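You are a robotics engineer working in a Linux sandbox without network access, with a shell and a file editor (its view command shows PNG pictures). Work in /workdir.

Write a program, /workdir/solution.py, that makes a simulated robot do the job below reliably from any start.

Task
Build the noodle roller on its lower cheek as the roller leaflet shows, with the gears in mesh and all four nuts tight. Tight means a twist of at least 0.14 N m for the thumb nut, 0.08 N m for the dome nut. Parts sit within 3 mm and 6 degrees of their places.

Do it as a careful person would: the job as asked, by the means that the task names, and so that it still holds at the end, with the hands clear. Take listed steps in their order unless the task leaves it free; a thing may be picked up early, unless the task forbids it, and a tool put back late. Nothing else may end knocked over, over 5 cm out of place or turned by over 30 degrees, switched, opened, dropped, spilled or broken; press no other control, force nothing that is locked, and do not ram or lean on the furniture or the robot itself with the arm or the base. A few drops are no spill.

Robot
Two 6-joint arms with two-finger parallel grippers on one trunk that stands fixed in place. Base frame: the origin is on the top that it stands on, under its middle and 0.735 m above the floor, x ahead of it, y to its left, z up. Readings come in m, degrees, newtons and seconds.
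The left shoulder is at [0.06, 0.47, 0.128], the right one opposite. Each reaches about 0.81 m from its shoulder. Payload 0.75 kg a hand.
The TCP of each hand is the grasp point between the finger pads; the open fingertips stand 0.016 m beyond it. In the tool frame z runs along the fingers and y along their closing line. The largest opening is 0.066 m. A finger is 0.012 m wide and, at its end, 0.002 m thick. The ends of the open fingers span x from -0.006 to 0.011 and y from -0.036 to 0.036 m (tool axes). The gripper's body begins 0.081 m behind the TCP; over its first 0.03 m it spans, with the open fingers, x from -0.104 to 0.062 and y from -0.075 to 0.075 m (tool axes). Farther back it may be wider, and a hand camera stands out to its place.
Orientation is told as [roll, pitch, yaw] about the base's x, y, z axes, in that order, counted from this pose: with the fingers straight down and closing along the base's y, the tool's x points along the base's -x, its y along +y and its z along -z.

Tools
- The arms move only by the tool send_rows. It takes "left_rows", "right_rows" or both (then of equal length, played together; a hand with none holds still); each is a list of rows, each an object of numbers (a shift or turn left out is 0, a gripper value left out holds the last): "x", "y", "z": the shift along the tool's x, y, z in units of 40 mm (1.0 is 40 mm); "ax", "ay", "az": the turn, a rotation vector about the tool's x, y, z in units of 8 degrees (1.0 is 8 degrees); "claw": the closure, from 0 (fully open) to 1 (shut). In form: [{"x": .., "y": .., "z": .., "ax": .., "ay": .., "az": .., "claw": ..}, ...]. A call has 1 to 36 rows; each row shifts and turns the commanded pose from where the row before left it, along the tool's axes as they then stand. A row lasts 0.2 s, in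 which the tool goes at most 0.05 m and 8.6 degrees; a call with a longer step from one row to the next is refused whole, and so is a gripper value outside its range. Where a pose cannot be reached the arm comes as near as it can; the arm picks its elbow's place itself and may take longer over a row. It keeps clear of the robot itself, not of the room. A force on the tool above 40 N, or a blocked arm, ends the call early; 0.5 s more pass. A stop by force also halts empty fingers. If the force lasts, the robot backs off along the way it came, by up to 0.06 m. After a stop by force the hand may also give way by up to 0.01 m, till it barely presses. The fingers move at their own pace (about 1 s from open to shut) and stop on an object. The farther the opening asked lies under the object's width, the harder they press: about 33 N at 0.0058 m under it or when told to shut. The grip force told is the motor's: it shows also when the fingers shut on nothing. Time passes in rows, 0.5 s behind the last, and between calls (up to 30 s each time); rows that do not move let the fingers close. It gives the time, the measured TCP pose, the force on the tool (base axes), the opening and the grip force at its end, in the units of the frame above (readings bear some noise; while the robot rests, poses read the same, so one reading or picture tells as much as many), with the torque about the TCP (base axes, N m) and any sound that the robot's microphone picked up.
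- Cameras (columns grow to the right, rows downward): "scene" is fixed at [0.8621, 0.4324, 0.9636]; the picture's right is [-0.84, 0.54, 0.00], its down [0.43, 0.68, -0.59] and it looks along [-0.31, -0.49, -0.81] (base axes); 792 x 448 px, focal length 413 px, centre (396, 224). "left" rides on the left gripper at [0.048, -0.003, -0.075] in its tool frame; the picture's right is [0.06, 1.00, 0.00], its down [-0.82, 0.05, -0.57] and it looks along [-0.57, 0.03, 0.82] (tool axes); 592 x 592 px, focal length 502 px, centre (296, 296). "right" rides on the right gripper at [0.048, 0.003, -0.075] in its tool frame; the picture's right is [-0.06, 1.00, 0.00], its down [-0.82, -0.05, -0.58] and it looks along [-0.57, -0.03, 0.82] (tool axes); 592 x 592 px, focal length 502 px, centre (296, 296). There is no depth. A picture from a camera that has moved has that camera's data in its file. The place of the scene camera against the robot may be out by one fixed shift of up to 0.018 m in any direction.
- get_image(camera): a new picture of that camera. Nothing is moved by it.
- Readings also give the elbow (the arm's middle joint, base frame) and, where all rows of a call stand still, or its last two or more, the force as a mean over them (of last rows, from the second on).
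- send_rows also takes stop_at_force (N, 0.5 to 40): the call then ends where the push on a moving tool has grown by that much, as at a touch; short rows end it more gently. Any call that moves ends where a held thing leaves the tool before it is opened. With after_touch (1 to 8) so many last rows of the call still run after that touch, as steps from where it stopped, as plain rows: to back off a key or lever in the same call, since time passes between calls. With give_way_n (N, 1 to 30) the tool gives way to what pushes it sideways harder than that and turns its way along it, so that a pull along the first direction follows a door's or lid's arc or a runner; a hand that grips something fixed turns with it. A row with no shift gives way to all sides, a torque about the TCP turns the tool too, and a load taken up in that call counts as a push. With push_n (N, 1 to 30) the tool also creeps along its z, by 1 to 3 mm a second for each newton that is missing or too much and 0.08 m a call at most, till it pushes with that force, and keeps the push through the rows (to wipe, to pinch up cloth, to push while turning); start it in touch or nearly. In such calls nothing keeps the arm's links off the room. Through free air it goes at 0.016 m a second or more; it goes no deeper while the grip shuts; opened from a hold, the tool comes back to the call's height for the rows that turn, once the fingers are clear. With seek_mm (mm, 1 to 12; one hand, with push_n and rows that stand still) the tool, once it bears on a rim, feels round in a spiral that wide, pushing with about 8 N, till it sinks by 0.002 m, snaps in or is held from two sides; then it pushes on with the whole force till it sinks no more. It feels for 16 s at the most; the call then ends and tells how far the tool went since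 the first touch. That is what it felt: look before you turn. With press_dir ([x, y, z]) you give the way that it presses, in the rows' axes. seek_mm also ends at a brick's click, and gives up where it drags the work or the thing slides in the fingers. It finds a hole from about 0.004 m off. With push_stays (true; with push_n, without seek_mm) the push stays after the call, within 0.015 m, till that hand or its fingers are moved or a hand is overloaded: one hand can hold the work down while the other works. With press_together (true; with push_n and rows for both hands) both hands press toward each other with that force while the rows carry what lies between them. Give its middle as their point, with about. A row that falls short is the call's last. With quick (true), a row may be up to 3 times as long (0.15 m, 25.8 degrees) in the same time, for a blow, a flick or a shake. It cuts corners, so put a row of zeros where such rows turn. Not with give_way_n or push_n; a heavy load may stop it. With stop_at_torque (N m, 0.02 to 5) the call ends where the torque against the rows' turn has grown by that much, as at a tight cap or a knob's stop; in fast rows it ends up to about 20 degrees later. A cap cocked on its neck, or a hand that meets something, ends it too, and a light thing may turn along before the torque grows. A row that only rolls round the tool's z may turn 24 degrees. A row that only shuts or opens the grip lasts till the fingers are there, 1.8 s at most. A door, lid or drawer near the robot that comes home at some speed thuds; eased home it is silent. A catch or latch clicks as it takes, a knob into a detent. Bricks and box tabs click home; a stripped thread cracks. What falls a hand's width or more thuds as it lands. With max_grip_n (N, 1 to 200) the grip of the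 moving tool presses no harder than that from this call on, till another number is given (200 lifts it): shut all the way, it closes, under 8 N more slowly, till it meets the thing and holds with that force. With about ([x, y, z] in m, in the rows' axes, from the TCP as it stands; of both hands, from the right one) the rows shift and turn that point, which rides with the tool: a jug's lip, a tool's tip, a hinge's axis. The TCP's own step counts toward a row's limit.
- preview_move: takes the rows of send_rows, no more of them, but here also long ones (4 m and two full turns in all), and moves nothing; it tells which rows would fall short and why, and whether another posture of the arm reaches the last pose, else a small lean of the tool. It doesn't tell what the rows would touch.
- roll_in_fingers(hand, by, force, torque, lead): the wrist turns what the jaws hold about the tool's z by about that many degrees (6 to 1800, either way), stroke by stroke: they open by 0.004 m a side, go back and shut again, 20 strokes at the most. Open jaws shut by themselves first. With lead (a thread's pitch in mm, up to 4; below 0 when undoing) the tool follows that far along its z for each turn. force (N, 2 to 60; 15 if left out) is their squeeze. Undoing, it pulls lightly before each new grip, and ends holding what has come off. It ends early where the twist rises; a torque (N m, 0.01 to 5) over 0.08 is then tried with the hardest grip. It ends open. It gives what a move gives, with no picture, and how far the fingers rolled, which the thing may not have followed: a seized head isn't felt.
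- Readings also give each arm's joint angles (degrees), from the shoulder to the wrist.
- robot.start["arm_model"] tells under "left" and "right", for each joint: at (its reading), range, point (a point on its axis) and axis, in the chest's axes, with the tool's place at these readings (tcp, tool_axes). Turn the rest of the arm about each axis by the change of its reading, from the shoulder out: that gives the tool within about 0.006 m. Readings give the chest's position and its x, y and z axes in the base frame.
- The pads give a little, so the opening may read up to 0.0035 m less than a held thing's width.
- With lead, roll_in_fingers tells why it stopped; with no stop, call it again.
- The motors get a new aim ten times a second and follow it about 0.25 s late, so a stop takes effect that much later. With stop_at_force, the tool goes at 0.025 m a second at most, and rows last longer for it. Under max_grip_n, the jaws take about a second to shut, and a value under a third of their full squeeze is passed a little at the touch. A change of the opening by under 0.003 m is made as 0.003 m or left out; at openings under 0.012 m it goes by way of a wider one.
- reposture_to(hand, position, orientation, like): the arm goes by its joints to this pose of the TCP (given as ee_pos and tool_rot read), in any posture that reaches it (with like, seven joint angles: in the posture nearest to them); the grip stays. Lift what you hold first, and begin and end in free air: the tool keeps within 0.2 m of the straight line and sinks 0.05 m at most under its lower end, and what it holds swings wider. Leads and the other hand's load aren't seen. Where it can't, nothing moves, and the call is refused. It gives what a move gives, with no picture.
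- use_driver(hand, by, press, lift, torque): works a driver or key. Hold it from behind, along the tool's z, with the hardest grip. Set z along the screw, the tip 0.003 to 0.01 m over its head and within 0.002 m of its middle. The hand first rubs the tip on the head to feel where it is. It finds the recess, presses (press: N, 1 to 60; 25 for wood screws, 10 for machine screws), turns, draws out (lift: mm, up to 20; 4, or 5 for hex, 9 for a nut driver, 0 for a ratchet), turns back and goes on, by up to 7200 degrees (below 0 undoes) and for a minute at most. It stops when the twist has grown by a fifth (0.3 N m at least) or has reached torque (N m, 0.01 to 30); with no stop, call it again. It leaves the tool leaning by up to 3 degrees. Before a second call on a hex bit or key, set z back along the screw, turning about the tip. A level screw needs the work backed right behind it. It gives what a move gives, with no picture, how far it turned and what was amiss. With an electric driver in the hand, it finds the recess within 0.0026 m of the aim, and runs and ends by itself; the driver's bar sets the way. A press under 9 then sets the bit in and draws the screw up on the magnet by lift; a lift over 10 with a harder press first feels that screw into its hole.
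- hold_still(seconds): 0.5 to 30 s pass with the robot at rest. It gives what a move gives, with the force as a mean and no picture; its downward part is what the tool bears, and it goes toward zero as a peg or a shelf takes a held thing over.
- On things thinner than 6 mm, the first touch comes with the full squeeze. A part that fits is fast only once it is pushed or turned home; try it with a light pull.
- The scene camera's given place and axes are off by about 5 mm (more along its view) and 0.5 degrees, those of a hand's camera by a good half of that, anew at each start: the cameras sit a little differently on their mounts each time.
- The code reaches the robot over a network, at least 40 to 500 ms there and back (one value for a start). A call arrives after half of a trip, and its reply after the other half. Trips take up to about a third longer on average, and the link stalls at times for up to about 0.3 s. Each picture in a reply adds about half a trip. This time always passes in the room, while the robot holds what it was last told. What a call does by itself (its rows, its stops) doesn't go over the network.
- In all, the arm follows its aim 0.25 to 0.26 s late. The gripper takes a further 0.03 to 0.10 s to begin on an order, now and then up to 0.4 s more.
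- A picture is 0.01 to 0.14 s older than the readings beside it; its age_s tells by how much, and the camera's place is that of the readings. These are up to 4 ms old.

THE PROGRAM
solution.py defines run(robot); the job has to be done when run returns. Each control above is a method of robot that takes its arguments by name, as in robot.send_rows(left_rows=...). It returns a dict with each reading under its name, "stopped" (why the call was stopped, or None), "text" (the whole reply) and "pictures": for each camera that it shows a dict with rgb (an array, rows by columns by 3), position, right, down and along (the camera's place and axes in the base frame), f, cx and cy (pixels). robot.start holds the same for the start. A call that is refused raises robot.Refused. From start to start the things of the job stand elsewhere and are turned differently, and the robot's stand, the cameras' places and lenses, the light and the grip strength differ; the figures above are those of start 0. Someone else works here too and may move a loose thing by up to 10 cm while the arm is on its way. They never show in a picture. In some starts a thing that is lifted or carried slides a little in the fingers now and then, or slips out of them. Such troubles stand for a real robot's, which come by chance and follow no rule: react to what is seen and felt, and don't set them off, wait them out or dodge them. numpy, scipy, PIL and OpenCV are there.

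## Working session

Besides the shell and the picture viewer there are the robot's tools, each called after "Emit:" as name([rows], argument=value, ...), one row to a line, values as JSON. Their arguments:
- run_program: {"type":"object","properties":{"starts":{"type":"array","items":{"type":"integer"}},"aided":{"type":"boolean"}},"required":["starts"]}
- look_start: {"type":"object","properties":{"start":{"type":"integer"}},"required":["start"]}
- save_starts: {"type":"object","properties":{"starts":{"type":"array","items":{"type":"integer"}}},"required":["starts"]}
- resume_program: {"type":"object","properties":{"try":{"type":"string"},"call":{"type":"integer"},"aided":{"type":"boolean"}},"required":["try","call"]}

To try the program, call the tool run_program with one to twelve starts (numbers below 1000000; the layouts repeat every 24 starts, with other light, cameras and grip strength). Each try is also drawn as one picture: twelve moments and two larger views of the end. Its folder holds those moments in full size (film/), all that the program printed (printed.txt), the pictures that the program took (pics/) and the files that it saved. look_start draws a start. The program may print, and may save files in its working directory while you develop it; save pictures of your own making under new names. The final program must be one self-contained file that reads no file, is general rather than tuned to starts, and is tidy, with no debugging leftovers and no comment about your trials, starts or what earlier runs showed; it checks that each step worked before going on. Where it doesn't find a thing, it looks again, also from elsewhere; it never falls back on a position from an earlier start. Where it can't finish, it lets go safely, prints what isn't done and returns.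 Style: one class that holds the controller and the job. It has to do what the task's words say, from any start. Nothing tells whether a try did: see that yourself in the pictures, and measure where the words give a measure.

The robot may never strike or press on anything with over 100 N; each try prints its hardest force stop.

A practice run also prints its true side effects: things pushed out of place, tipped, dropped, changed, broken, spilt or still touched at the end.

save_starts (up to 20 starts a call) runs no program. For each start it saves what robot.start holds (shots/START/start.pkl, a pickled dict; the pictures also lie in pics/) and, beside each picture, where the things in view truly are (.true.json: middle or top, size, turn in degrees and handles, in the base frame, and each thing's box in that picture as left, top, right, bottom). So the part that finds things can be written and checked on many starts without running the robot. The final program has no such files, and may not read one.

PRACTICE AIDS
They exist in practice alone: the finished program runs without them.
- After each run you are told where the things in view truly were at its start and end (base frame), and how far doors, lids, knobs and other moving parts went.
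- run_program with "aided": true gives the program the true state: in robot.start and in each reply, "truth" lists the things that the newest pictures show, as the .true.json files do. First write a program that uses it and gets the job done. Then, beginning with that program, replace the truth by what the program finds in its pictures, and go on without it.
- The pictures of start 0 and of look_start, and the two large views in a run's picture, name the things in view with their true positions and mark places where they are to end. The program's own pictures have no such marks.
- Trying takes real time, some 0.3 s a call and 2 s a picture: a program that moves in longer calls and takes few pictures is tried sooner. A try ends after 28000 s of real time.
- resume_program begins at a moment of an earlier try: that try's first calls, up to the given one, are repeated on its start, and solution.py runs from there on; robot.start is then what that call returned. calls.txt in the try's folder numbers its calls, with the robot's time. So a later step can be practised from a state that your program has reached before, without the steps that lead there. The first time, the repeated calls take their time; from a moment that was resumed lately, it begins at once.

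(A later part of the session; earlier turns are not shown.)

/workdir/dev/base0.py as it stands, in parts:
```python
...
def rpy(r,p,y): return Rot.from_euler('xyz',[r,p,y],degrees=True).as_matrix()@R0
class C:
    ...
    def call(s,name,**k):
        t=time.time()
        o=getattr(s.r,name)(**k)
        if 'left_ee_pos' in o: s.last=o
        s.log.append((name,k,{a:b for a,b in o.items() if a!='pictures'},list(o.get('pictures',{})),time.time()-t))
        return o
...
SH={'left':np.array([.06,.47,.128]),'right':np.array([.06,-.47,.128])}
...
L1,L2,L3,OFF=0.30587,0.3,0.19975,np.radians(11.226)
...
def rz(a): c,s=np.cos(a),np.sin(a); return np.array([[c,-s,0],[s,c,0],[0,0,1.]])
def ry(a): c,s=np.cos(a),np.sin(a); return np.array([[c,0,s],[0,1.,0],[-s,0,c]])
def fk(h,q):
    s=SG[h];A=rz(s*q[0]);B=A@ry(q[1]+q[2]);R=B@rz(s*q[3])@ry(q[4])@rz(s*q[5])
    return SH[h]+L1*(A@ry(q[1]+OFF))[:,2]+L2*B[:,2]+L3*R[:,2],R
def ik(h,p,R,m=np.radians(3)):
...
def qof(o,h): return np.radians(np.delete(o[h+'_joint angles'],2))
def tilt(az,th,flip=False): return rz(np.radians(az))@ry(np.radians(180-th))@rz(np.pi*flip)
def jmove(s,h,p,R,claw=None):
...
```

```bash
cd /workdir; cat > dev/mont.py <<'E'
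#!/usr/bin/env python3
import sys,cv2,numpy as np,os
# usage: mont.py out cols scale files...
out,cols,sc=sys.argv[1],int(sys.argv[2]),float(sys.argv[3])
ims=[]
for f in sys.argv[4:]:
    crop=None
    if '@' in f: f,crop=f.split('@'); crop=list(map(int,crop.split(',')))
    im=cv2.imread(f)
    if crop: im=im[crop[1]:crop[3],crop[0]:crop[2]]
    im=cv2.resize(im,None,fx=sc,fy=sc,interpolation=cv2.INTER_CUBIC if sc>1 else cv2.INTER_AREA)
    cv2.putText(im,os.path.basename(f)[:-4],(3,13),0,.45,(0,0,0),3);cv2.putText(im,os.path.basename(f)[:-4],(3,13),0,.45,(0,255,255),1)
    ims.append(im)
H=max(i.shape[0] for i in ims);W=max(i.shape[1] for i in ims)
rows=-(-len(ims)//cols);g=np.zeros((rows*H,cols*W,3),np.uint8)
for k,i in enumerate(ims): g[k//cols*H:k//cols*H+i.shape[0],k%cols*W:k%cols*W+i.shape[1]]=i
cv2.imwrite(out,g)
E
chmod +x dev/mont.py; cd runs/005_start0; ../../dev/mont.py ../../tmp/a.jpg 3 1 leaf?.png; ../../dev/mont.py ../../tmp/b.jpg 4 .75 R?.png RS?.png;  ../../dev/mont.py ../../tmp/c.jpg 4 .75 L?.png LS?.png claw?.png; grep -E "unre|STOP" printed.txt
```

```text
(no output)
```

View /workdir/tmp/a.jpg

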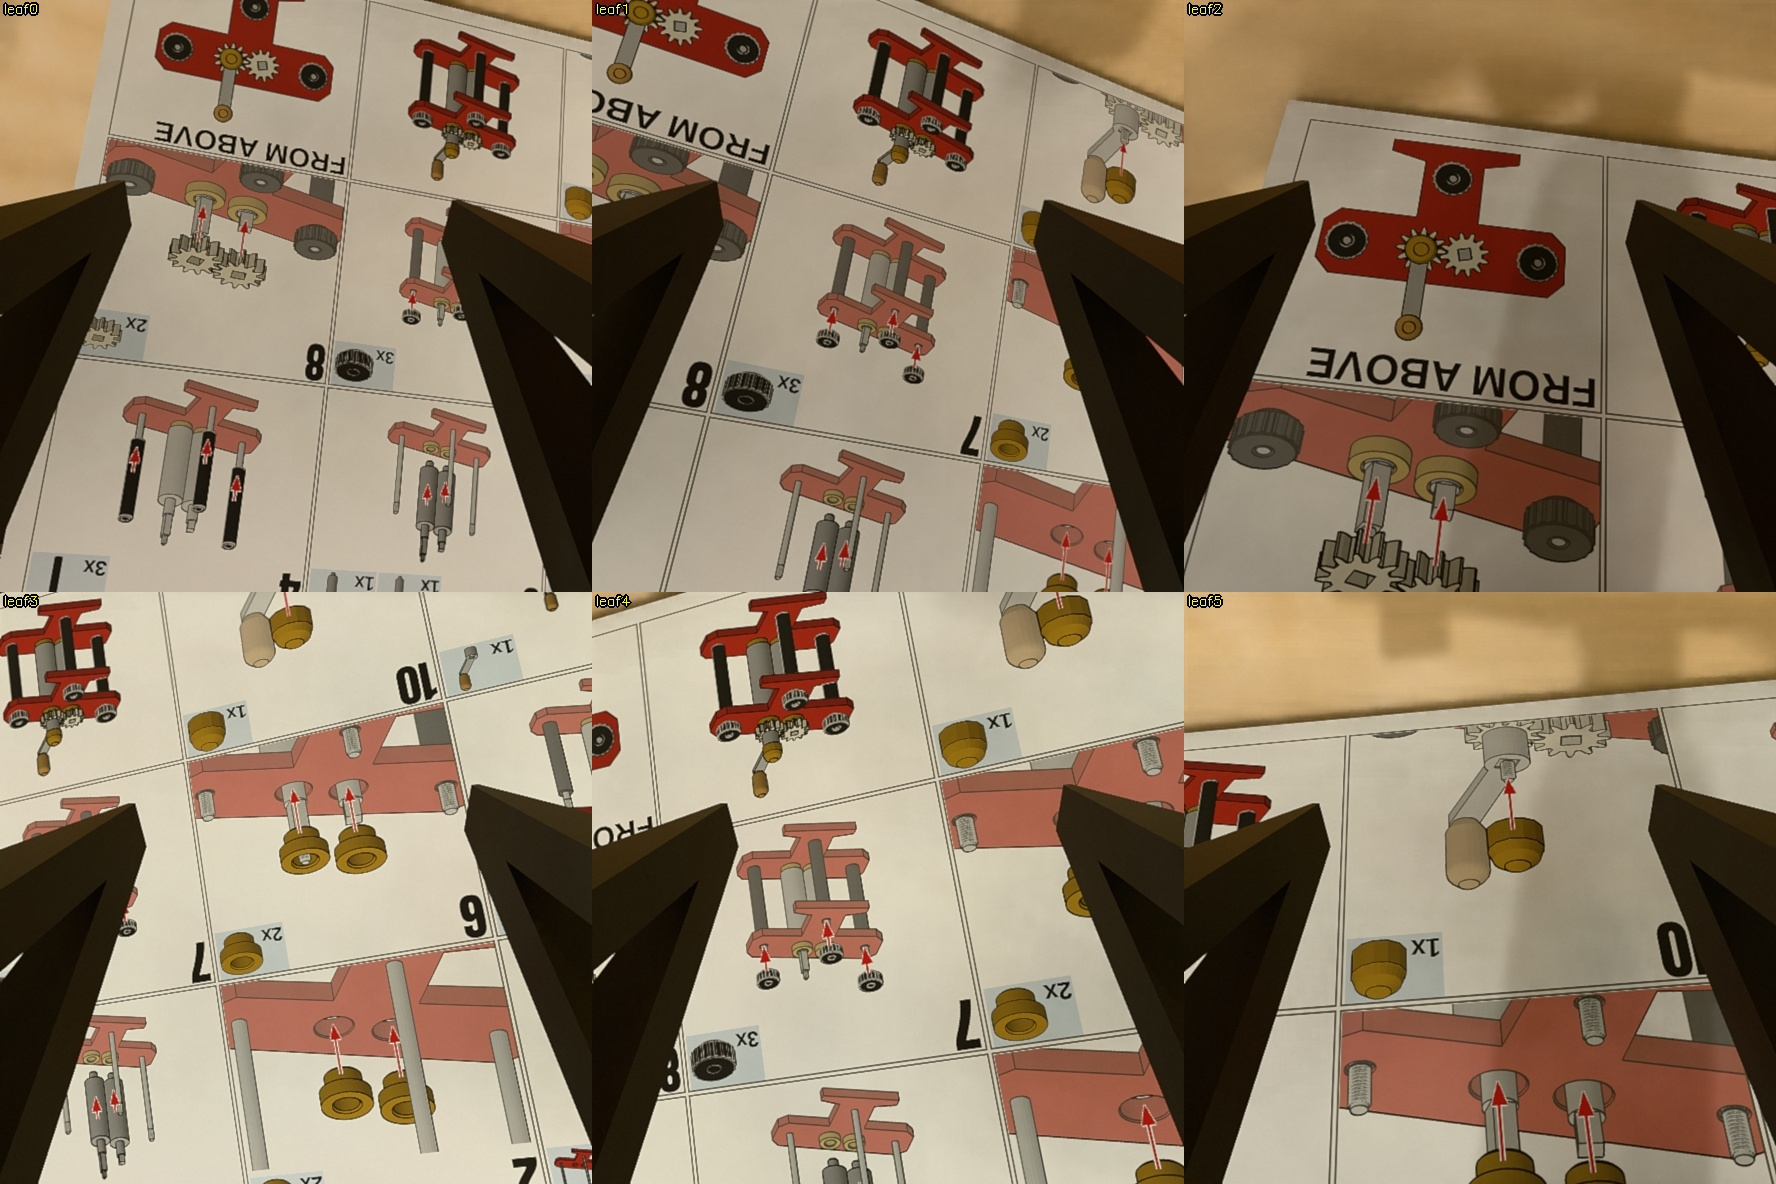

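View /workdir/tmp/b.jpg

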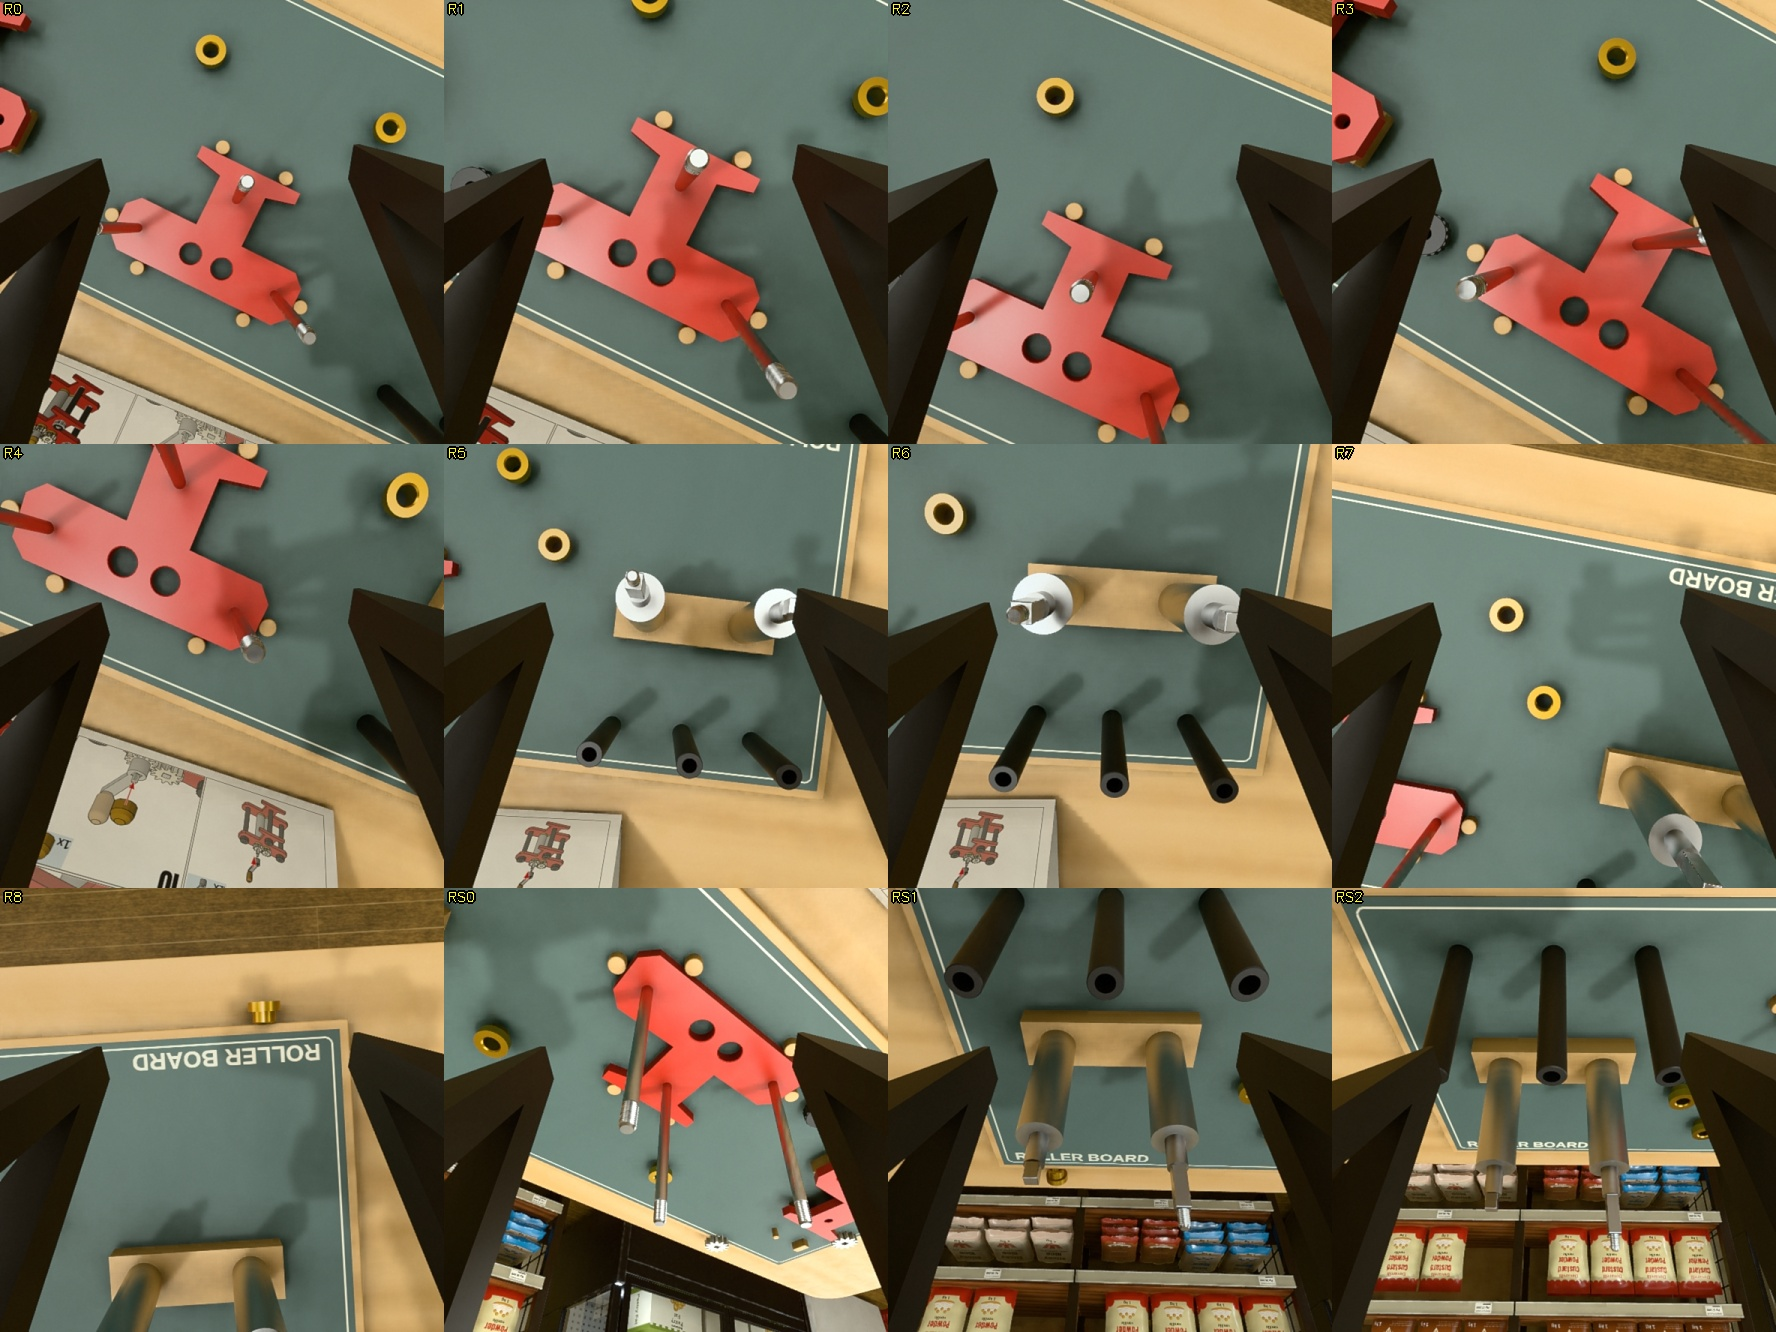

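View /workdir/tmp/c.jpg

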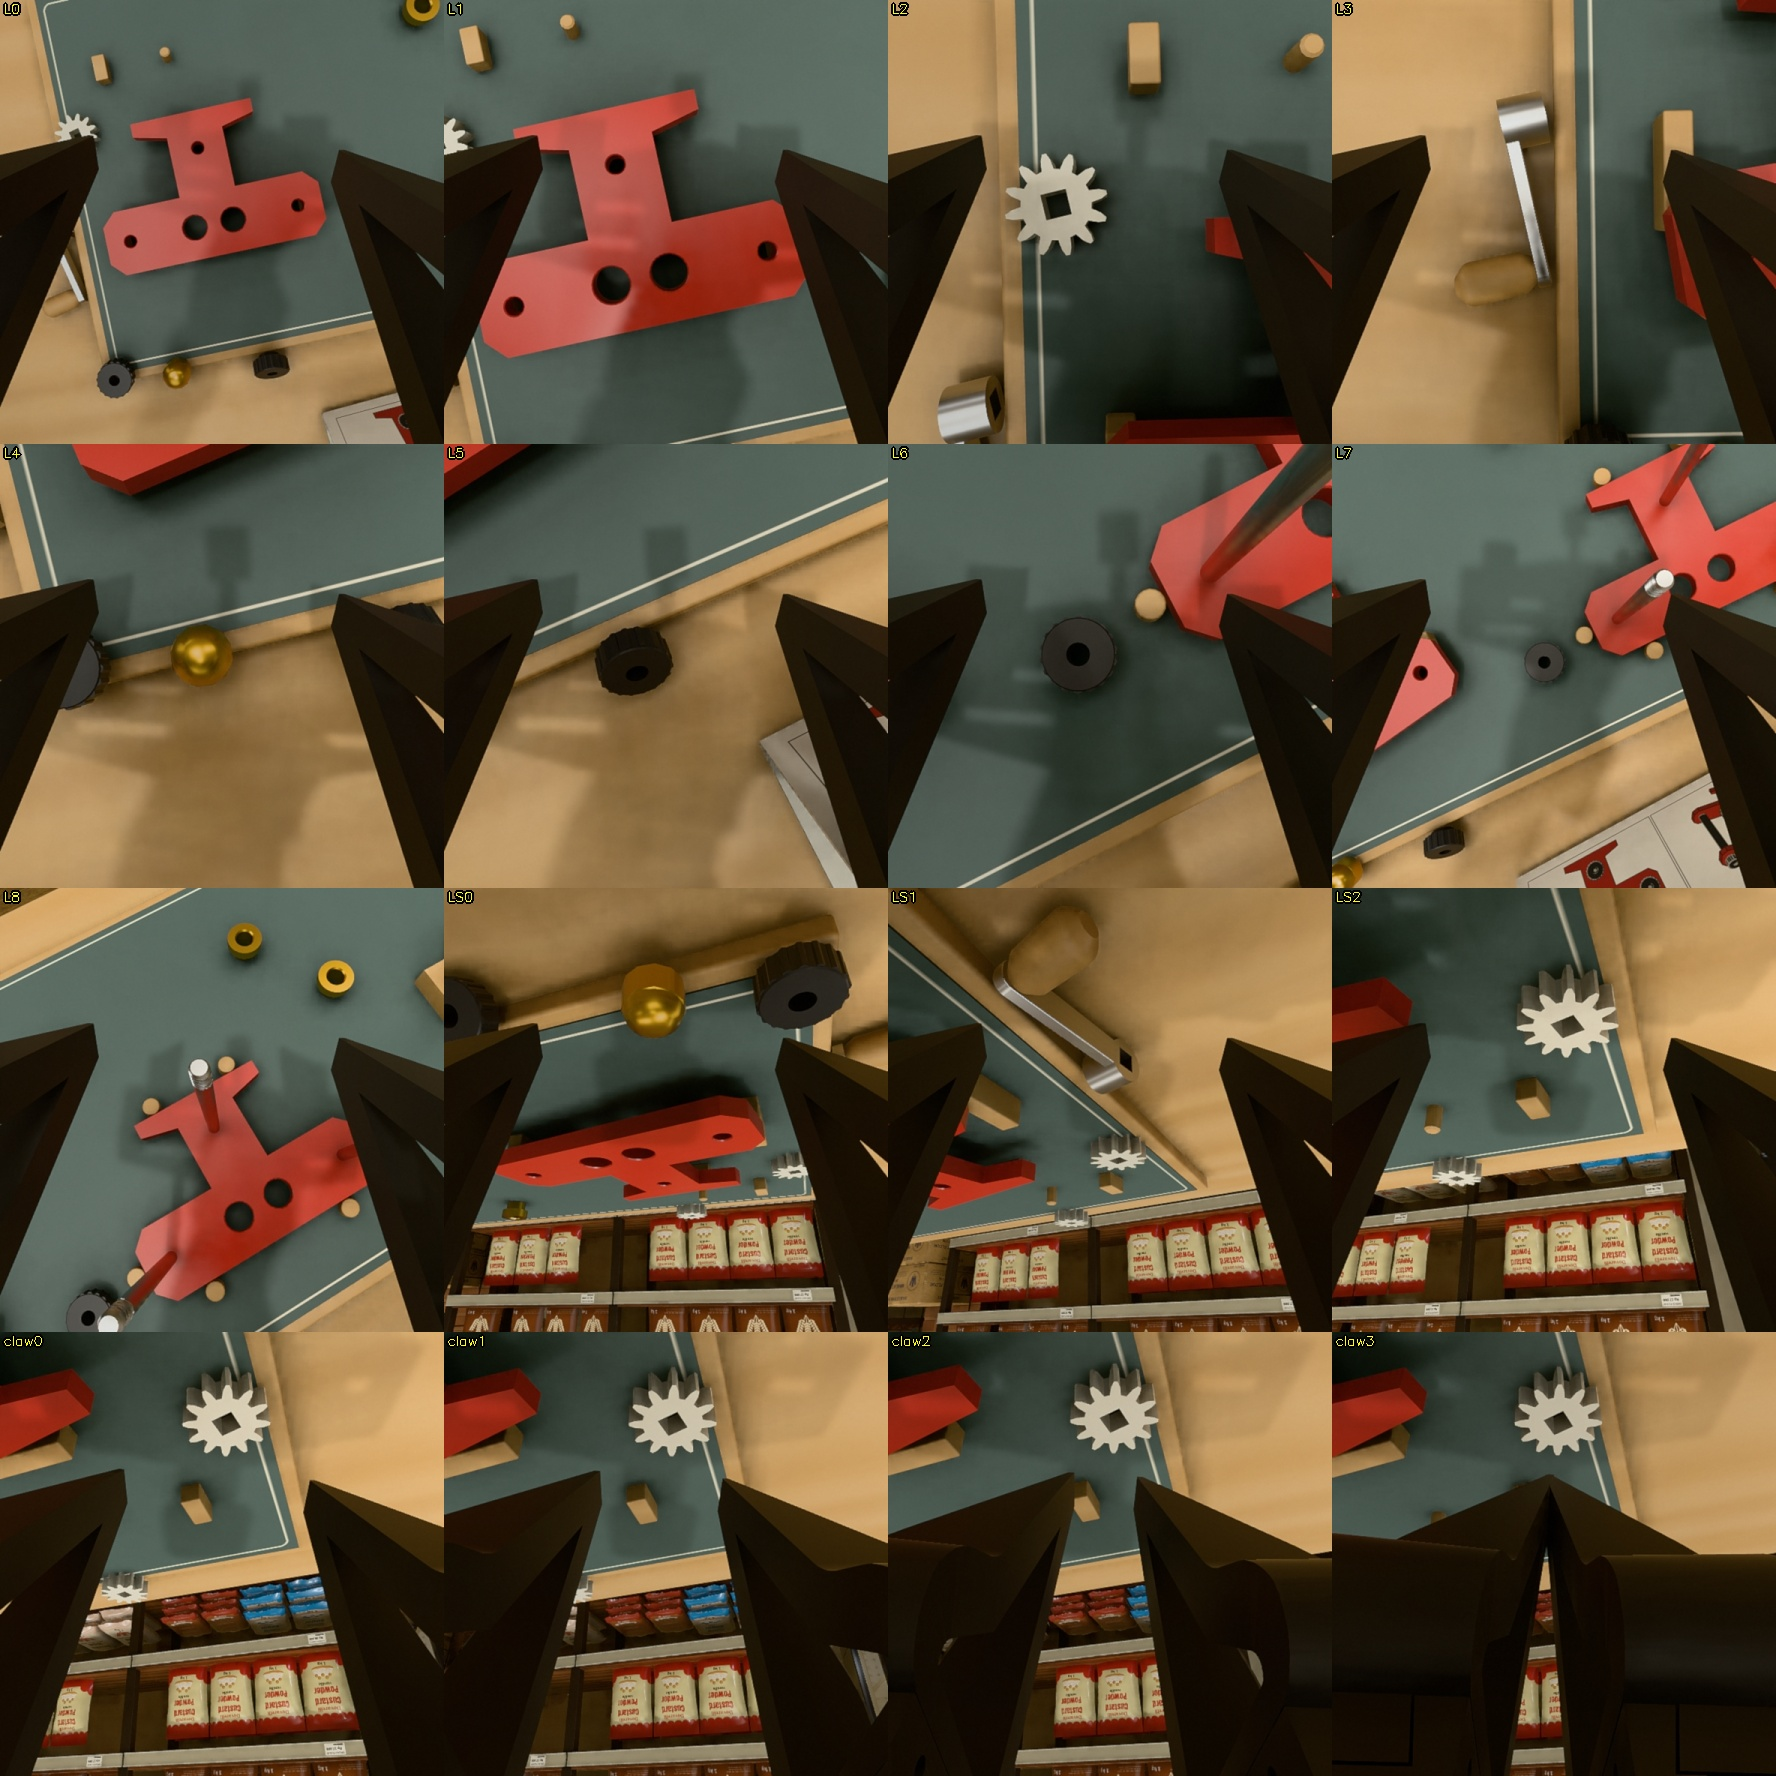

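```bash
cd /workdir
cat dev/base0.py > solution.py; cat >> solution.py <<'E'
def run(robot):
    t0=time.time()
    c=C(robot); h='right'
    p=np.array([.5,-.2,.25]); R=tilt(15,35,True)
    c.jmove(h,[.4,-.3,.3],rpy(0,0,0))
    c.jmove(h,p,R); q0=ik(h,p,R)
    D=[]
    def go(qs,tag):
        rows=[]
        for q in qs:
            a,A=c.cmd[h]; b,B=fk(h,q)
            d=A.T@(b-a)/.04;r=Rot.from_matrix(A.T@B).as_rotvec(degrees=True)/8
            rows.append(dict(zip(('x','y','z','ax','ay','az'),map(float,[*d,*r])))); c.cmd[h]=(b,B)
        o=c.call('send_rows',right_rows=rows)
        D.append((tag,qs[-1],{k:v for k,v in o.items() if k!='pictures'}))
    for i in range(4): go([q0],'rest')
    for j in range(6):
        e=np.eye(6)[j]*np.radians(.4 if j<3 else .6)
        for k in [1,2,3,4,5,4,3,2,1,0,-1,-2,-1,0]: go([q0+e*k],f'j{j}')
    pickle.dump((q0,D),open('id.pkl','wb'))
    import os
    print(t0,time.time(),os.cpu_count(),os.getcwd(),os.path.exists('/workdir/dev'))
E
```

```text
(no output)
```

Emit:
run_program(starts=[2,3,4])

```text
start 2: the program ran to its end; ended at 77 s after 90 calls; force stops 0; side effects: none; picture: runs/006_start2/film.png
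truly, at the start (base frame, m): bush middle [0.524, -0.142, 0.02], turned 125.0 degrees; bush middle [0.525, -0.422, 0.013], turned -178.0 degrees; bush middle [0.655, 0.046, 0.02], turned 76.0 degrees; upper cheek middle [0.54, 0.236, 0.031], turned 92.0 degrees; bush middle [0.736, -0.293, 0.02], turned 22.0 degrees; spacer sleeve middle [0.461, -0.222, 0.062], turned 92.0 degrees; short roller middle [0.559, -0.319, 0.081], turned 92.0 degrees; spacer sleeve middle [0.465, -0.342, 0.062], turned 92.0 degrees; gear middle [0.622, -0.152, 0.017], turned -80.0 degrees; long roller middle [0.556, -0.239, 0.094], turned 92.0 degrees; gear middle [0.462, 0.213, 0.017], turned -168.0 degrees; spacer sleeve middle [0.463, -0.282, 0.062], turned 92.0 degrees; crank middle [0.716, 0.159, 0.031], turned -132.0 degrees; thumb nut middle [0.465, 0.114, 0.02], turned -3.0 degrees; thumb nut middle [0.525, 0.398, 0.008], turned -87.0 degrees; thumb nut middle [0.477, 0.36, 0.014], turned 174.0 degrees
truly, at the end (base frame, m): bush middle [0.524, -0.142, 0.02], turned 125.0 degrees; bush middle [0.525, -0.422, 0.013], turned -178.0 degrees; bush middle [0.655, 0.046, 0.02], turned 76.0 degrees; upper cheek middle [0.54, 0.236, 0.031], turned 92.0 degrees; bush middle [0.736, -0.293, 0.02], turned 22.0 degrees; spacer sleeve middle [0.461, -0.222, 0.062], turned 92.0 degrees; short roller middle [0.559, -0.319, 0.081], turned 92.0 degrees; spacer sleeve middle [0.465, -0.342, 0.062], turned 92.0 degrees; gear middle [0.622, -0.152, 0.017], turned -80.0 degrees; long roller middle [0.556, -0.239, 0.094], turned 92.0 degrees; gear middle [0.462, 0.213, 0.017], turned -168.0 degrees; spacer sleeve middle [0.463, -0.282, 0.062], turned 92.0 degrees; crank middle [0.716, 0.159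, 0.031], turned -132.0 degrees; thumb nut middle [0.465, 0.114, 0.02], turned -3.0 degrees; thumb nut middle [0.525, 0.398, 0.008], turned -87.0 degrees; thumb nut middle [0.477, 0.36, 0.014], turned 174.0 degrees
right [ 0.4 -0.3  0.3] err mm [-0.7  2.1 -8.5] dq [0.13 0.73 0.77 0.3  0.09 0.33] [1.3, 0.1, -3.3] 1.6
right [ 0.5  -0.2   0.25] err mm [ 0.2 -0.7  4.7] dq [-0.32 -0.39 -0.33  0.68  0.07 -0.08] [-0.1, 0.6, 3.1] 7.4
1799010367.8813946 1799010449.0695632 2 /workdir/runs/006_start2 True

start 3: the program ran to its end; ended at 107 s after 90 calls; force stops 0; side effects: none; picture: runs/006_start3/film.png
truly, at the start (base frame, m): bush middle [0.419, -0.179, 0.02], turned -102.0 degrees; bush middle [0.614, -0.303, 0.02], turned -14.0 degrees; bush middle [0.616, -0.053, 0.02], turned -95.0 degrees; upper cheek middle [0.479, 0.222, 0.031], turned 91.0 degrees; bush middle [0.481, -0.163, 0.02], turned -162.0 degrees; spacer sleeve middle [0.389, -0.234, 0.062], turned 91.0 degrees; short roller middle [0.485, -0.333, 0.081], turned 91.0 degrees; spacer sleeve middle [0.391, -0.354, 0.062], turned 91.0 degrees; gear middle [0.589, -0.113, 0.017], turned 52.0 degrees; long roller middle [0.484, -0.253, 0.094], turned 91.0 degrees; gear middle [0.355, 0.335, 0.017], turned -114.0 degrees; spacer sleeve middle [0.39, -0.294, 0.062], turned 91.0 degrees; crank middle [0.677, 0.093, 0.016], turned 52.0 degrees; thumb nut middle [0.558, 0.338, 0.02], turned -120.0 degrees; thumb nut middle [0.659, 0.203, 0.02], turned -73.0 degrees; thumb nut middle [0.356, 0.035, 0.02], turned -9.0 degrees
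truly, at the end (base frame, m): bush middle [0.419, -0.179, 0.02], turned -102.0 degrees; bush middle [0.614, -0.303, 0.02], turned -14.0 degrees; bush middle [0.616, -0.053, 0.02], turned -95.0 degrees; upper cheek middle [0.479, 0.222, 0.031], turned 91.0 degrees; bush middle [0.481, -0.163, 0.02], turned -162.0 degrees; spacer sleeve middle [0.389, -0.234, 0.062], turned 91.0 degrees; short roller middle [0.485, -0.333, 0.081], turned 91.0 degrees; spacer sleeve middle [0.391, -0.354, 0.062], turned 91.0 degrees; gear middle [0.589, -0.113, 0.017], turned 52.0 degrees; long roller middle [0.484, -0.253, 0.094], turned 91.0 degrees; gear middle [0.355, 0.335, 0.017], turned -114.0 degrees; spacer sleeve middle [0.39, -0.294, 0.062], turned 91.0 degrees; crank middle [0.677, 0.093, 0.016], turned 52.0 degrees; thumb nut middle [0.558, 0.338, 0.02], turned -120.0 degrees; thumb nut middle [0.659, 0.203, 0.02], turned -73.0 degrees; thumb nut middle [0.356, 0.035, 0.02], turned -9.0 degrees
right [ 0.4 -0.3  0.3] err mm [-3.  -3.  -4.2] dq [-0.37 -0.87  1.87  0.3  -0.71 -0.17] [-7.4, -1.8, -5.0] 1.8
right [ 0.5  -0.2   0.25] err mm [-0.6 -2.2  0.7] dq [-0.32 -0.39  0.37  0.48 -0.13  0.32] [-0.8, -0.9, 0.5] 7.9
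1799010368.0676677 1799010479.0711956 2 /workdir/runs/006_start3 True

start 4: the program ran to its end; ended at 101 s after 90 calls; force stops 0; side effects: none; picture: runs/006_start4/film.png
truly, at the start (base frame, m): bush middle [0.325, -0.375, 0.008], turned 8.0 degrees; bush middle [0.349, -0.098, 0.02], turned 83.0 degrees; bush middle [0.629, -0.19, 0.02], turned 21.0 degrees; upper cheek middle [0.49, 0.302, 0.031], turned 86.0 degrees; bush middle [0.399, -0.257, 0.02], turned 85.0 degrees; spacer sleeve middle [0.366, -0.146, 0.062], turned 86.0 degrees; short roller middle [0.455, -0.252, 0.081], turned 86.0 degrees; spacer sleeve middle [0.359, -0.266, 0.062], turned 86.0 degrees; gear middle [0.625, 0.035, 0.017], turned 93.0 degrees; long roller middle [0.46, -0.172, 0.094], turned 86.0 degrees; gear middle [0.686, 0.352, 0.015], turned -105.0 degrees; spacer sleeve middle [0.363, -0.206, 0.062], turned 86.0 degrees; crank middle [0.652, 0.254, 0.031], turned 171.0 degrees; thumb nut middle [0.338, 0.295, 0.01], turned -51.0 degrees; thumb nut middle [0.55, 0.081, 0.02], turned 173.0 degrees; thumb nut middle [0.355, 0.372, 0.02], turned -167.0 degrees
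truly, at the end (base frame, m): bush middle [0.325, -0.375, 0.008], turned 8.0 degrees; bush middle [0.349, -0.098, 0.02], turned 83.0 degrees; bush middle [0.629, -0.19, 0.02], turned 21.0 degrees; upper cheek middle [0.49, 0.302, 0.031], turned 86.0 degrees; bush middle [0.399, -0.257, 0.02], turned 85.0 degrees; spacer sleeve middle [0.366, -0.146, 0.062], turned 86.0 degrees; short roller middle [0.455, -0.252, 0.081], turned 86.0 degrees; spacer sleeve middle [0.359, -0.266, 0.062], turned 86.0 degrees; gear middle [0.625, 0.035, 0.017], turned 93.0 degrees; long roller middle [0.46, -0.172, 0.094], turned 86.0 degrees; gear middle [0.686, 0.352, 0.015], turned -105.0 degrees; spacer sleeve middle [0.363, -0.206, 0.062], turned 86.0 degrees; crank middle [0.652, 0.254, 0.031], turned 171.0 degrees; thumb nut middle [0.338, 0.295, 0.01], turned -51.0 degrees; thumb nut middle [0.55, 0.081, 0.02], turned 173.0 degrees; thumb nut middle [0.355, 0.372, 0.02], turned -167.0 degrees
right [ 0.4 -0.3  0.3] err mm [ 3.1  2.2 -5.2] dq [-0.07  0.83 -0.03  0.3  -0.41  0.03] [8.3, 4.4, 4.2] 2.1
right [ 0.5  -0.2   0.25] err mm [ 1.2 -2.3  5.6] dq [-0.52 -0.29 -0.43  0.78  0.27  0.02] [0.7, -0.3, 3.5] 8.1
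1799010366.903881 1799010470.7238958 2 /workdir/runs/006_start4 True
```

```bash
cd /workdir; python3 -c "import matplotlib; print(matplotlib.__version__)"; cat > tmp/t.py <<'E'
import sys; sys.path.insert(0,'dev')
from base0 import *
from scipy.optimize import least_squares
np.set_printoptions(linewidth=200,suppress=True,precision=2)
h='right'
def qq(o):
    qm=qof(o,h);Rm=rpy(*o[h+'_tool_rot'])
    def f(q):
        p,R=fk(h,q);el=SH[h]+L1*(rz(q[0])@ry(q[1]+OFF))[:,2]
        return np.r_[(q-qm)/5e-4,(p-o[h+'_ee_pos'])/1e-4,(el-o[h+'_elbow'])/1e-4,Rot.from_matrix(R.T@Rm).as_rotvec()/5e-4]
    r=least_squares(f,qm);return r.x,r.fun
for s in (2,3):
    q0,D=pickle.load(open(f'runs/006_start{s}/id.pkl','rb'))
    print(np.degrees(q0))
    F=[]
    for j in range(6):
        print('j',j,'cmd',np.array([np.degrees(q-q0)[j] for t,q,o in D if t==f'j{j}']))
        print('    got',np.array([np.degrees(qq(o)[0]-q0)[j] for t,q,o in D if t==f'j{j}']))
    for t,q,o in D[:5]+D[70:76]:
        print(t,o['clock'],np.degrees(qof(o,h)),np.array(o[h+'_ee_pos'])*1000,np.array(o[h+'_elbow'])*1000,o[h+'_tool_rot'],o[h+'_ft_force'],np.array(o['left_ee_pos'])*1000,o['chest position'])
    F=np.array([qq(o)[1] for t,q,o in D]);print(F.mean(0),F.std(0))
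E
python3 tmp/t.py
```

```text
[  36.12    9.39   80.73  -14.18   57.53 -154.72]
j 0 cmd [ 0.4  0.8  1.2  1.6  2.   1.6  1.2  0.8  0.4  0.  -0.4 -0.8 -0.4  0. ]
    got [ 0.27  0.47  1.05  1.35  1.85  1.85  1.41  1.    0.65  0.25 -0.22 -0.56 -0.6  -0.42]
j 1 cmd [ 0.4  0.8  1.2  1.6  2.   1.6  1.2  0.8  0.4  0.  -0.4 -0.8 -0.4  0. ]
    got [-0.02  0.26  0.88  0.93  1.66  1.66  1.66  1.66  1.28  1.15  0.57  0.09  0.07  0.07]
j 2 cmd [ 0.4  0.8  1.2  1.6  2.   1.6  1.2  0.8  0.4  0.  -0.4 -0.8 -0.4  0. ]
    got [0.28 0.49 0.84 1.37 1.83 1.85 1.85 1.7  0.98 0.56 0.47 0.15 0.13 0.04]
j 3 cmd [ 0.6  1.2  1.8  2.4  3.   2.4  1.8  1.2  0.6  0.  -0.6 -1.2 -0.6  0. ]
    got [ 0.86  1.25  2.26  2.69  3.1   3.11  2.59  2.07  0.98  0.62  0.16 -0.41 -0.2   0.27]
j 4 cmd [ 0.6  1.2  1.8  2.4  3.   2.4  1.8  1.2  0.6  0.  -0.6 -1.2 -0.6  0. ]
    got [ 0.39  0.97  1.95  2.27  2.99  2.99  2.19  1.77  0.79  0.31 -0.12 -0.58 -0.59 -0.19]
j 5 cmd [ 0.6  1.2  1.8  2.4  3.   2.4  1.8  1.2  0.6  0.  -0.6 -1.2 -0.6  0. ]
    got [ 0.03  0.54  1.44  1.75  2.42  2.24  1.87  1.84  0.86  0.03 -0.15 -1.26 -1.06 -0.89]
rest 8.1 [  35.8    9.    80.4  -13.6   57.6 -154.8] [ 500.2 -201.   254.6] [ 146.1 -408.1  415. ] [-0.9, 35.2, -165.8] [1.1, -0.3, 2.7] [310.8 168.5 230.3] [0.0, 0.0002, 0.1278]
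rest 9.0 [  35.8    9.    80.4  -13.6   57.6 -154.8] [ 500.2 -201.   254.6] [ 146.1 -408.1  415. ] [-0.9, 35.2, -165.8] [-0.2, 0.7, 1.7] [310.8 168.5 230.3] [0.0, 0.0002, 0.1278]
rest 9.8 [  35.8    9.    80.4  -13.6   57.6 -154.8] [ 500.2 -201.   254.6] [ 146.1 -408.1  415. ] [-0.9, 35.2, -165.8] [0.1, -0.5, 2.5] [310.8 168.5 230.3] [0.0, 0.0002, 0.1278]
rest 10.6 [  35.8    9.    80.4  -13.6   57.6 -154.8] [ 500.2 -201.   254.6] [ 146.1 -408.1  415. ] [-0.9, 35.2, -165.8] [0.5, -1.0, 2.1] [310.8 168.5 230.3] [0.0, 0.0002, 0.1278]
j0 11.3 [  36.4    9.1   80.4  -13.9   57.7 -154.7] [ 498.1 -197.5  254.5] [ 145.1 -407.   415. ] [-0.6, 35.3, -165.2] [1.5, -0.5, 2.4] [310.8 168.5 230.3] [0.0, 0.0002, 0.1278]
j4 63.4 [  36.1    9.5   80.8  -14.    57.4 -154.8] [ 500.1 -199.6  249.1] [ 146.8 -405.9  414.1] [-0.2, 34.9, -165.1] [-2.3, -2.1, 0.5] [310.8 168.5 230.3] [0.0, 0.0002, 0.1278]
j4 64.2 [  36.1    9.5   80.7  -13.6   56.9 -155.1] [ 500.7 -197.7  250. ] [ 146.8 -405.9  414.1] [-0.6, 35.2, -165.0] [-3.9, -3.0, -0.8] [310.8 168.5 230.3] [0.0, 0.0002, 0.1278]
j4 65.1 [  36.1    9.5   80.7  -13.6   56.9 -155. ] [ 500.7 -197.6  250. ] [ 146.8 -405.9  414.1] [-0.7, 35.2, -165.1] [-2.3, -1.8, -0.5] [310.8 168.5 230.3] [0.0, 0.0002, 0.1278]
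j4 65.8 [  36.1    9.5   80.7  -13.6   57.3 -155. ] [ 499.7 -198.5  249.3] [ 146.8 -405.9  414.1] [-0.5, 34.9, -165.1] [1.2, -0.4, -1.2] [310.8 168.5 230.3] [0.0, 0.0002, 0.1278]
j5 66.6 [  36.1    9.5   80.7  -13.5   57.6 -154.7] [ 499.  -198.9  248.7] [ 146.8 -405.9  414.1] [-0.7, 34.5, -165.5] [-1.3, 0.3, 0.3] [310.8 168.5 230.3] [0.0, 0.0002, 0.1278]
j5 67.4 [  36.1    9.5   80.7  -13.7   57.6 -154.2] [ 499.4 -199.3  248.9] [ 146.8 -405.9  414.1] [-0.8, 34.6, -166.0] [0.8, 0.8, 2.2] [310.8 168.5 230.3] [0.0, 0.0002, 0.1278]
[ 0.32 -0.85  0.21  0.24  0.71  0.69 -0.55  0.32 -0.22  3.24 -2.99 -0.19 -0.   -1.07  0.69] [0.96 1.17 0.81 0.81 0.81 0.52 0.84 0.72 0.55 2.92 2.44 2.03 1.   0.91 0.52]
[  36.12    9.39   80.73  -14.18   57.53 -154.72]
j 0 cmd [ 0.4  0.8  1.2  1.6  2.   1.6  1.2  0.8  0.4  0.  -0.4 -0.8 -0.4  0. ]
    got [-0.06  0.29  0.9   1.33  1.87  1.85  1.6   0.95  0.6   0.12 -0.25 -0.66 -0.65 -0.09]
j 1 cmd [ 0.4  0.8  1.2  1.6  2.   1.6  1.2  0.8  0.4  0.  -0.4 -0.8 -0.4  0. ]
    got [-0.25  0.03  0.76  0.89  1.68  1.68  1.68  1.68  1.49  1.19  0.7   0.28  0.3   0.3 ]
j 2 cmd [ 0.4  0.8  1.2  1.6  2.   1.6  1.2  0.8  0.4  0.  -0.4 -0.8 -0.4  0. ]
    got [ 0.34  0.61  0.95  1.28  2.06  2.03  1.77  1.33  1.18  0.62  0.3   0.01 -0.01  0.05]
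j 3 cmd [ 0.6  1.2  1.8  2.4  3.   2.4  1.8  1.2  0.6  0.  -0.6 -1.2 -0.6  0. ]
    got [ 0.89  1.31  1.8   2.11  3.03  2.61  2.48  2.02  1.23  0.92 -0.06 -0.2  -0.13  0.42]
j 4 cmd [ 0.6  1.2  1.8  2.4  3.   2.4  1.8  1.2  0.6  0.  -0.6 -1.2 -0.6  0. ]
    got [-0.02  1.29  1.5   2.06  2.56  2.46  2.1   1.26  0.39  0.18 -0.55 -0.84 -0.74  0.05]
j 5 cmd [ 0.6  1.2  1.8  2.4  3.   2.4  1.8  1.2  0.6  0.  -0.6 -1.2 -0.6  0. ]
    got [-0.06  0.4   1.02  1.7   2.34  2.33  1.9   1.71  0.85  0.22 -0.98 -1.35 -1.16 -0.89]
rest 9.0 [  35.9    9.    81.1  -13.8   57.5 -154.4] [ 499.1 -202.   250.6] [ 146.  -408.   415.1] [-0.7, 34.9, -165.9] [-2.5, -1.8, 0.7] [337.4 102.7 229.2] [-0.0, 0.0003, 0.1279]
rest 10.1 [  35.9    9.    81.1  -13.8   57.5 -154.4] [ 499.1 -202.   250.6] [ 146.  -408.   415.1] [-0.7, 34.9, -165.9] [-2.1, -1.3, 1.0] [337.4 102.7 229.2] [-0.0, 0.0003, 0.1279]
rest 11.2 [  35.9    9.    81.1  -13.8   57.5 -154.4] [ 499.1 -202.   250.6] [ 146.  -408.   415.1] [-0.7, 34.9, -165.9] [-2.2, -1.3, 0.3] [337.4 102.7 229.2] [-0.0, 0.0003, 0.1279]
rest 12.3 [  35.9    9.    81.1  -13.8   57.5 -154.4] [ 499.1 -202.   250.6] [ 146.  -408.   415.1] [-0.7, 34.9, -165.9] [-1.6, -2.4, 0.1] [337.4 102.7 229.2] [-0.0, 0.0003, 0.1279]
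j0 13.4 [  36.1    9.    81.1  -13.7   57.5 -154.8] [ 497.9 -200.3  250.5] [ 146.  -408.   415.1] [-0.5, 34.8, -165.3] [-2.2, -2.6, 0.7] [337.4 102.7 229.2] [-0.0, 0.0003, 0.1279]
j4 87.5 [  36.     9.7   81.   -13.6   57.  -155.1] [ 500.5 -198.1  245.7] [ 147.9 -405.9  414.1] [-0.4, 34.7, -164.9] [0.3, -0.1, -0.1] [337.4 102.7 229.2] [-0.0, 0.0003, 0.1279]
j4 88.7 [  36.     9.7   81.   -13.8   56.7 -155.1] [ 501.5 -197.9  246.5] [ 147.9 -405.9  414.1] [-0.4, 35.0, -164.8] [-3.2, -1.7, -1.4] [337.4 102.7 229.2] [-0.0, 0.0003, 0.1279]
j4 89.8 [  36.     9.7   81.   -13.7   56.8 -155.1] [ 501.1 -197.9  246.3] [ 147.9 -405.9  414.1] [-0.4, 34.9, -164.9] [-2.0, 0.2, -1.8] [337.4 102.7 229.2] [-0.0, 0.0003, 0.1279]
j4 90.9 [  36.     9.7   81.   -13.6   57.6 -155.2] [ 499.5 -199.6  244.9] [ 147.9 -405.9  414.1] [0.0, 34.2, -164.7] [-4.3, -1.7, -3.2] [337.4 102.7 229.2] [-0.0, 0.0003, 0.1279]
j5 92.0 [  36.     9.7   81.   -13.6   57.6 -154.8] [ 499.5 -199.6  244.9] [ 147.9 -405.9  414.1] [-0.3, 34.2, -165.3] [-2.0, -1.5, -1.6] [337.4 102.7 229.2] [-0.0, 0.0003, 0.1279]
j5 93.1 [  36.     9.7   81.   -13.6   57.6 -154.3] [ 499.5 -199.6  244.9] [ 147.9 -405.9  414.1] [-0.6, 34.2, -165.8] [0.9, 1.2, 0.5] [337.4 102.7 229.2] [-0.0, 0.0003, 0.1279]
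[ 0.24 -0.74  0.97  0.67  0.14  0.63 -1.12 -0.85  0.62  1.99  0.23 -2.89 -0.23 -1.02  0.63] [0.74 0.82 1.23 0.73 0.72 0.6  1.02 0.91 0.84 2.35 1.89 1.54 0.96 0.86 0.6 ]Traceback (most recent call last):
  File "<string>", line 1, in <module>
    import matplotlib; print(matplotlib.__version__)
    ^^^^^^^^^^^^^^^^^
ModuleNotFoundError: No module named 'matplotlib'
```

```bash
cd /workdir; cat dev/base0.py > solution.py; cat >> solution.py <<'E'
def run(robot):
    c=C(robot); h='right'
    p=np.array([.5,-.3,.3]); R=tilt(0,35,True)
    c.jmove(h,[.4,-.3,.3],rpy(0,0,0))
    c.jmove(h,p,R); q0=ik(h,p,R)
    D=[]
    def go(qs,tag):
        rows=[]
        for q in qs:
            a,A=c.cmd[h]; b,B=fk(h,q)
            d=A.T@(b-a)/.04;r=Rot.from_matrix(A.T@B).as_rotvec(degrees=True)/8
            rows.append(dict(zip(('x','y','z','ax','ay','az'),map(float,[*d,*r])))); c.cmd[h]=(b,B)
        o=c.call('send_rows',right_rows=rows)
        D.append((tag,qs[-1],{k:v for k,v in o.items() if k!='pictures'}))
    e=np.radians([1,1,-1,1,1,1]); q=q0.copy()
    q=q+e*2; go([q-e,q],'pre')
    for i in range(10): q=q+e*.02; go([q],'s.02')
    for i in range(10): q=q+e*.06; go([q],'s.06')
    for i in range(10): q=q+e*.2; go([q],'s.2')
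    for i in range(8): q=q+e*.6; go([q],'s.6')
    for i in range(10): q=q-e*1.; go([q+e*.01,q],'s1+tiny')
    for i in range(8): q=q+e*1.; go([q,q,q],'s1+zero')
    for i in range(8):
        q=q-e*1.; a=np.radians([.3,.8,-.7,.5,.4,.5])
        go([q+a*k for k in (1.6,-1.45,1.3,-1.15,1,-.85,.7,0)],'dither')
    pickle.dump((q0,D),open('id.pkl','wb'))
E
cat > tmp/t.py <<'E'
import sys; sys.path.insert(0,'dev')
from base0 import *
from scipy.optimize import least_squares
np.set_printoptions(linewidth=200,suppress=True,precision=2,floatmode='fixed',sign=' ')
h='right'
def qq(o):
    qm=qof(o,h);Rm=rpy(*o[h+'_tool_rot'])
    def f(q):
        p,R=fk(h,q);el=SH[h]+L1*(rz(q[0])@ry(q[1]+OFF))[:,2]
        return np.r_[(q-qm)/5e-4,(p-o[h+'_ee_pos'])/1e-4,Rot.from_matrix(R.T@Rm).as_rotvec()/5e-4]
    r=least_squares(f,qm);return r.x,r.fun
q0,D=pickle.load(open(sys.argv[1]+'/id.pkl','rb'))
for t,q,o in D: print(t.ljust(8),np.degrees(qq(o)[0]-q),(o[h+'_ee_pos']-fk(h,q)[0])*1000)
E
```

```text
(no output)
```

Emit:
run_program(starts=[2])

```text
start 2: the program ran to its end; ended at 74 s after 67 calls; force stops 0; side effects: none; picture: runs/007_start2/film.png
truly, at the start (base frame, m): bush middle [0.524, -0.142, 0.02], turned 125.0 degrees; bush middle [0.525, -0.422, 0.013], turned -178.0 degrees; bush middle [0.655, 0.046, 0.02], turned 76.0 degrees; upper cheek middle [0.54, 0.236, 0.031], turned 92.0 degrees; bush middle [0.736, -0.293, 0.02], turned 22.0 degrees; spacer sleeve middle [0.461, -0.222, 0.062], turned 92.0 degrees; short roller middle [0.559, -0.319, 0.081], turned 92.0 degrees; spacer sleeve middle [0.465, -0.342, 0.062], turned 92.0 degrees; gear middle [0.622, -0.152, 0.017], turned -80.0 degrees; long roller middle [0.556, -0.239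, 0.094], turned 92.0 degrees; gear middle [0.462, 0.213, 0.017], turned -168.0 degrees; spacer sleeve middle [0.463, -0.282, 0.062], turned 92.0 degrees; crank middle [0.716, 0.159, 0.031], turned -132.0 degrees; thumb nut middle [0.465, 0.114, 0.02], turned -3.0 degrees; thumb nut middle [0.525, 0.398, 0.008], turned -87.0 degrees; thumb nut middle [0.477, 0.36, 0.014], turned 174.0 degrees
truly, at the end (base frame, m): bush middle [0.524, -0.142, 0.02], turned 125.0 degrees; bush middle [0.525, -0.422, 0.013], turned -178.0 degrees; bush middle [0.655, 0.046, 0.02], turned 76.0 degrees; upper cheek middle [0.54, 0.236, 0.031], turned 92.0 degrees; bush middle [0.736, -0.293, 0.02], turned 22.0 degrees; spacer sleeve middle [0.461, -0.222, 0.062], turned 92.0 degrees; short roller middle [0.559, -0.319, 0.081], turned 92.0 degrees; spacer sleeve middle [0.465, -0.342, 0.062], turned 92.0 degrees; gear middle [0.622, -0.152, 0.017], turned -80.0 degrees; long roller middle [0.556, -0.239, 0.094], turned 92.0 degrees; gear middle [0.462, 0.213, 0.017], turned -168.0 degrees; spacer sleeve middle [0.463, -0.282, 0.062], turned 92.0 degrees; crank middle [0.716, 0.159, 0.031], turned -132.0 degrees; thumb nut middle [0.465, 0.114, 0.02], turned -3.0 degrees; thumb nut middle [0.525, 0.398, 0.008], turned -87.0 degrees; thumb nut middle [0.477, 0.36, 0.014], turned 174.0 degrees
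right [ 0.4 -0.3  0.3] err mm [-0.7  2.1 -8.5] dq [0.13 0.73 0.77 0.3  0.09 0.33] [1.3, 0.1, -3.3] 1.6
right [ 0.5 -0.3  0.3] err mm [ 1.3 -0.4 -6. ] dq [-0.38  0.48  0.15  0.75 -0.05  0.5 ] [7.9, 4.9, 4.9] 6.8
```

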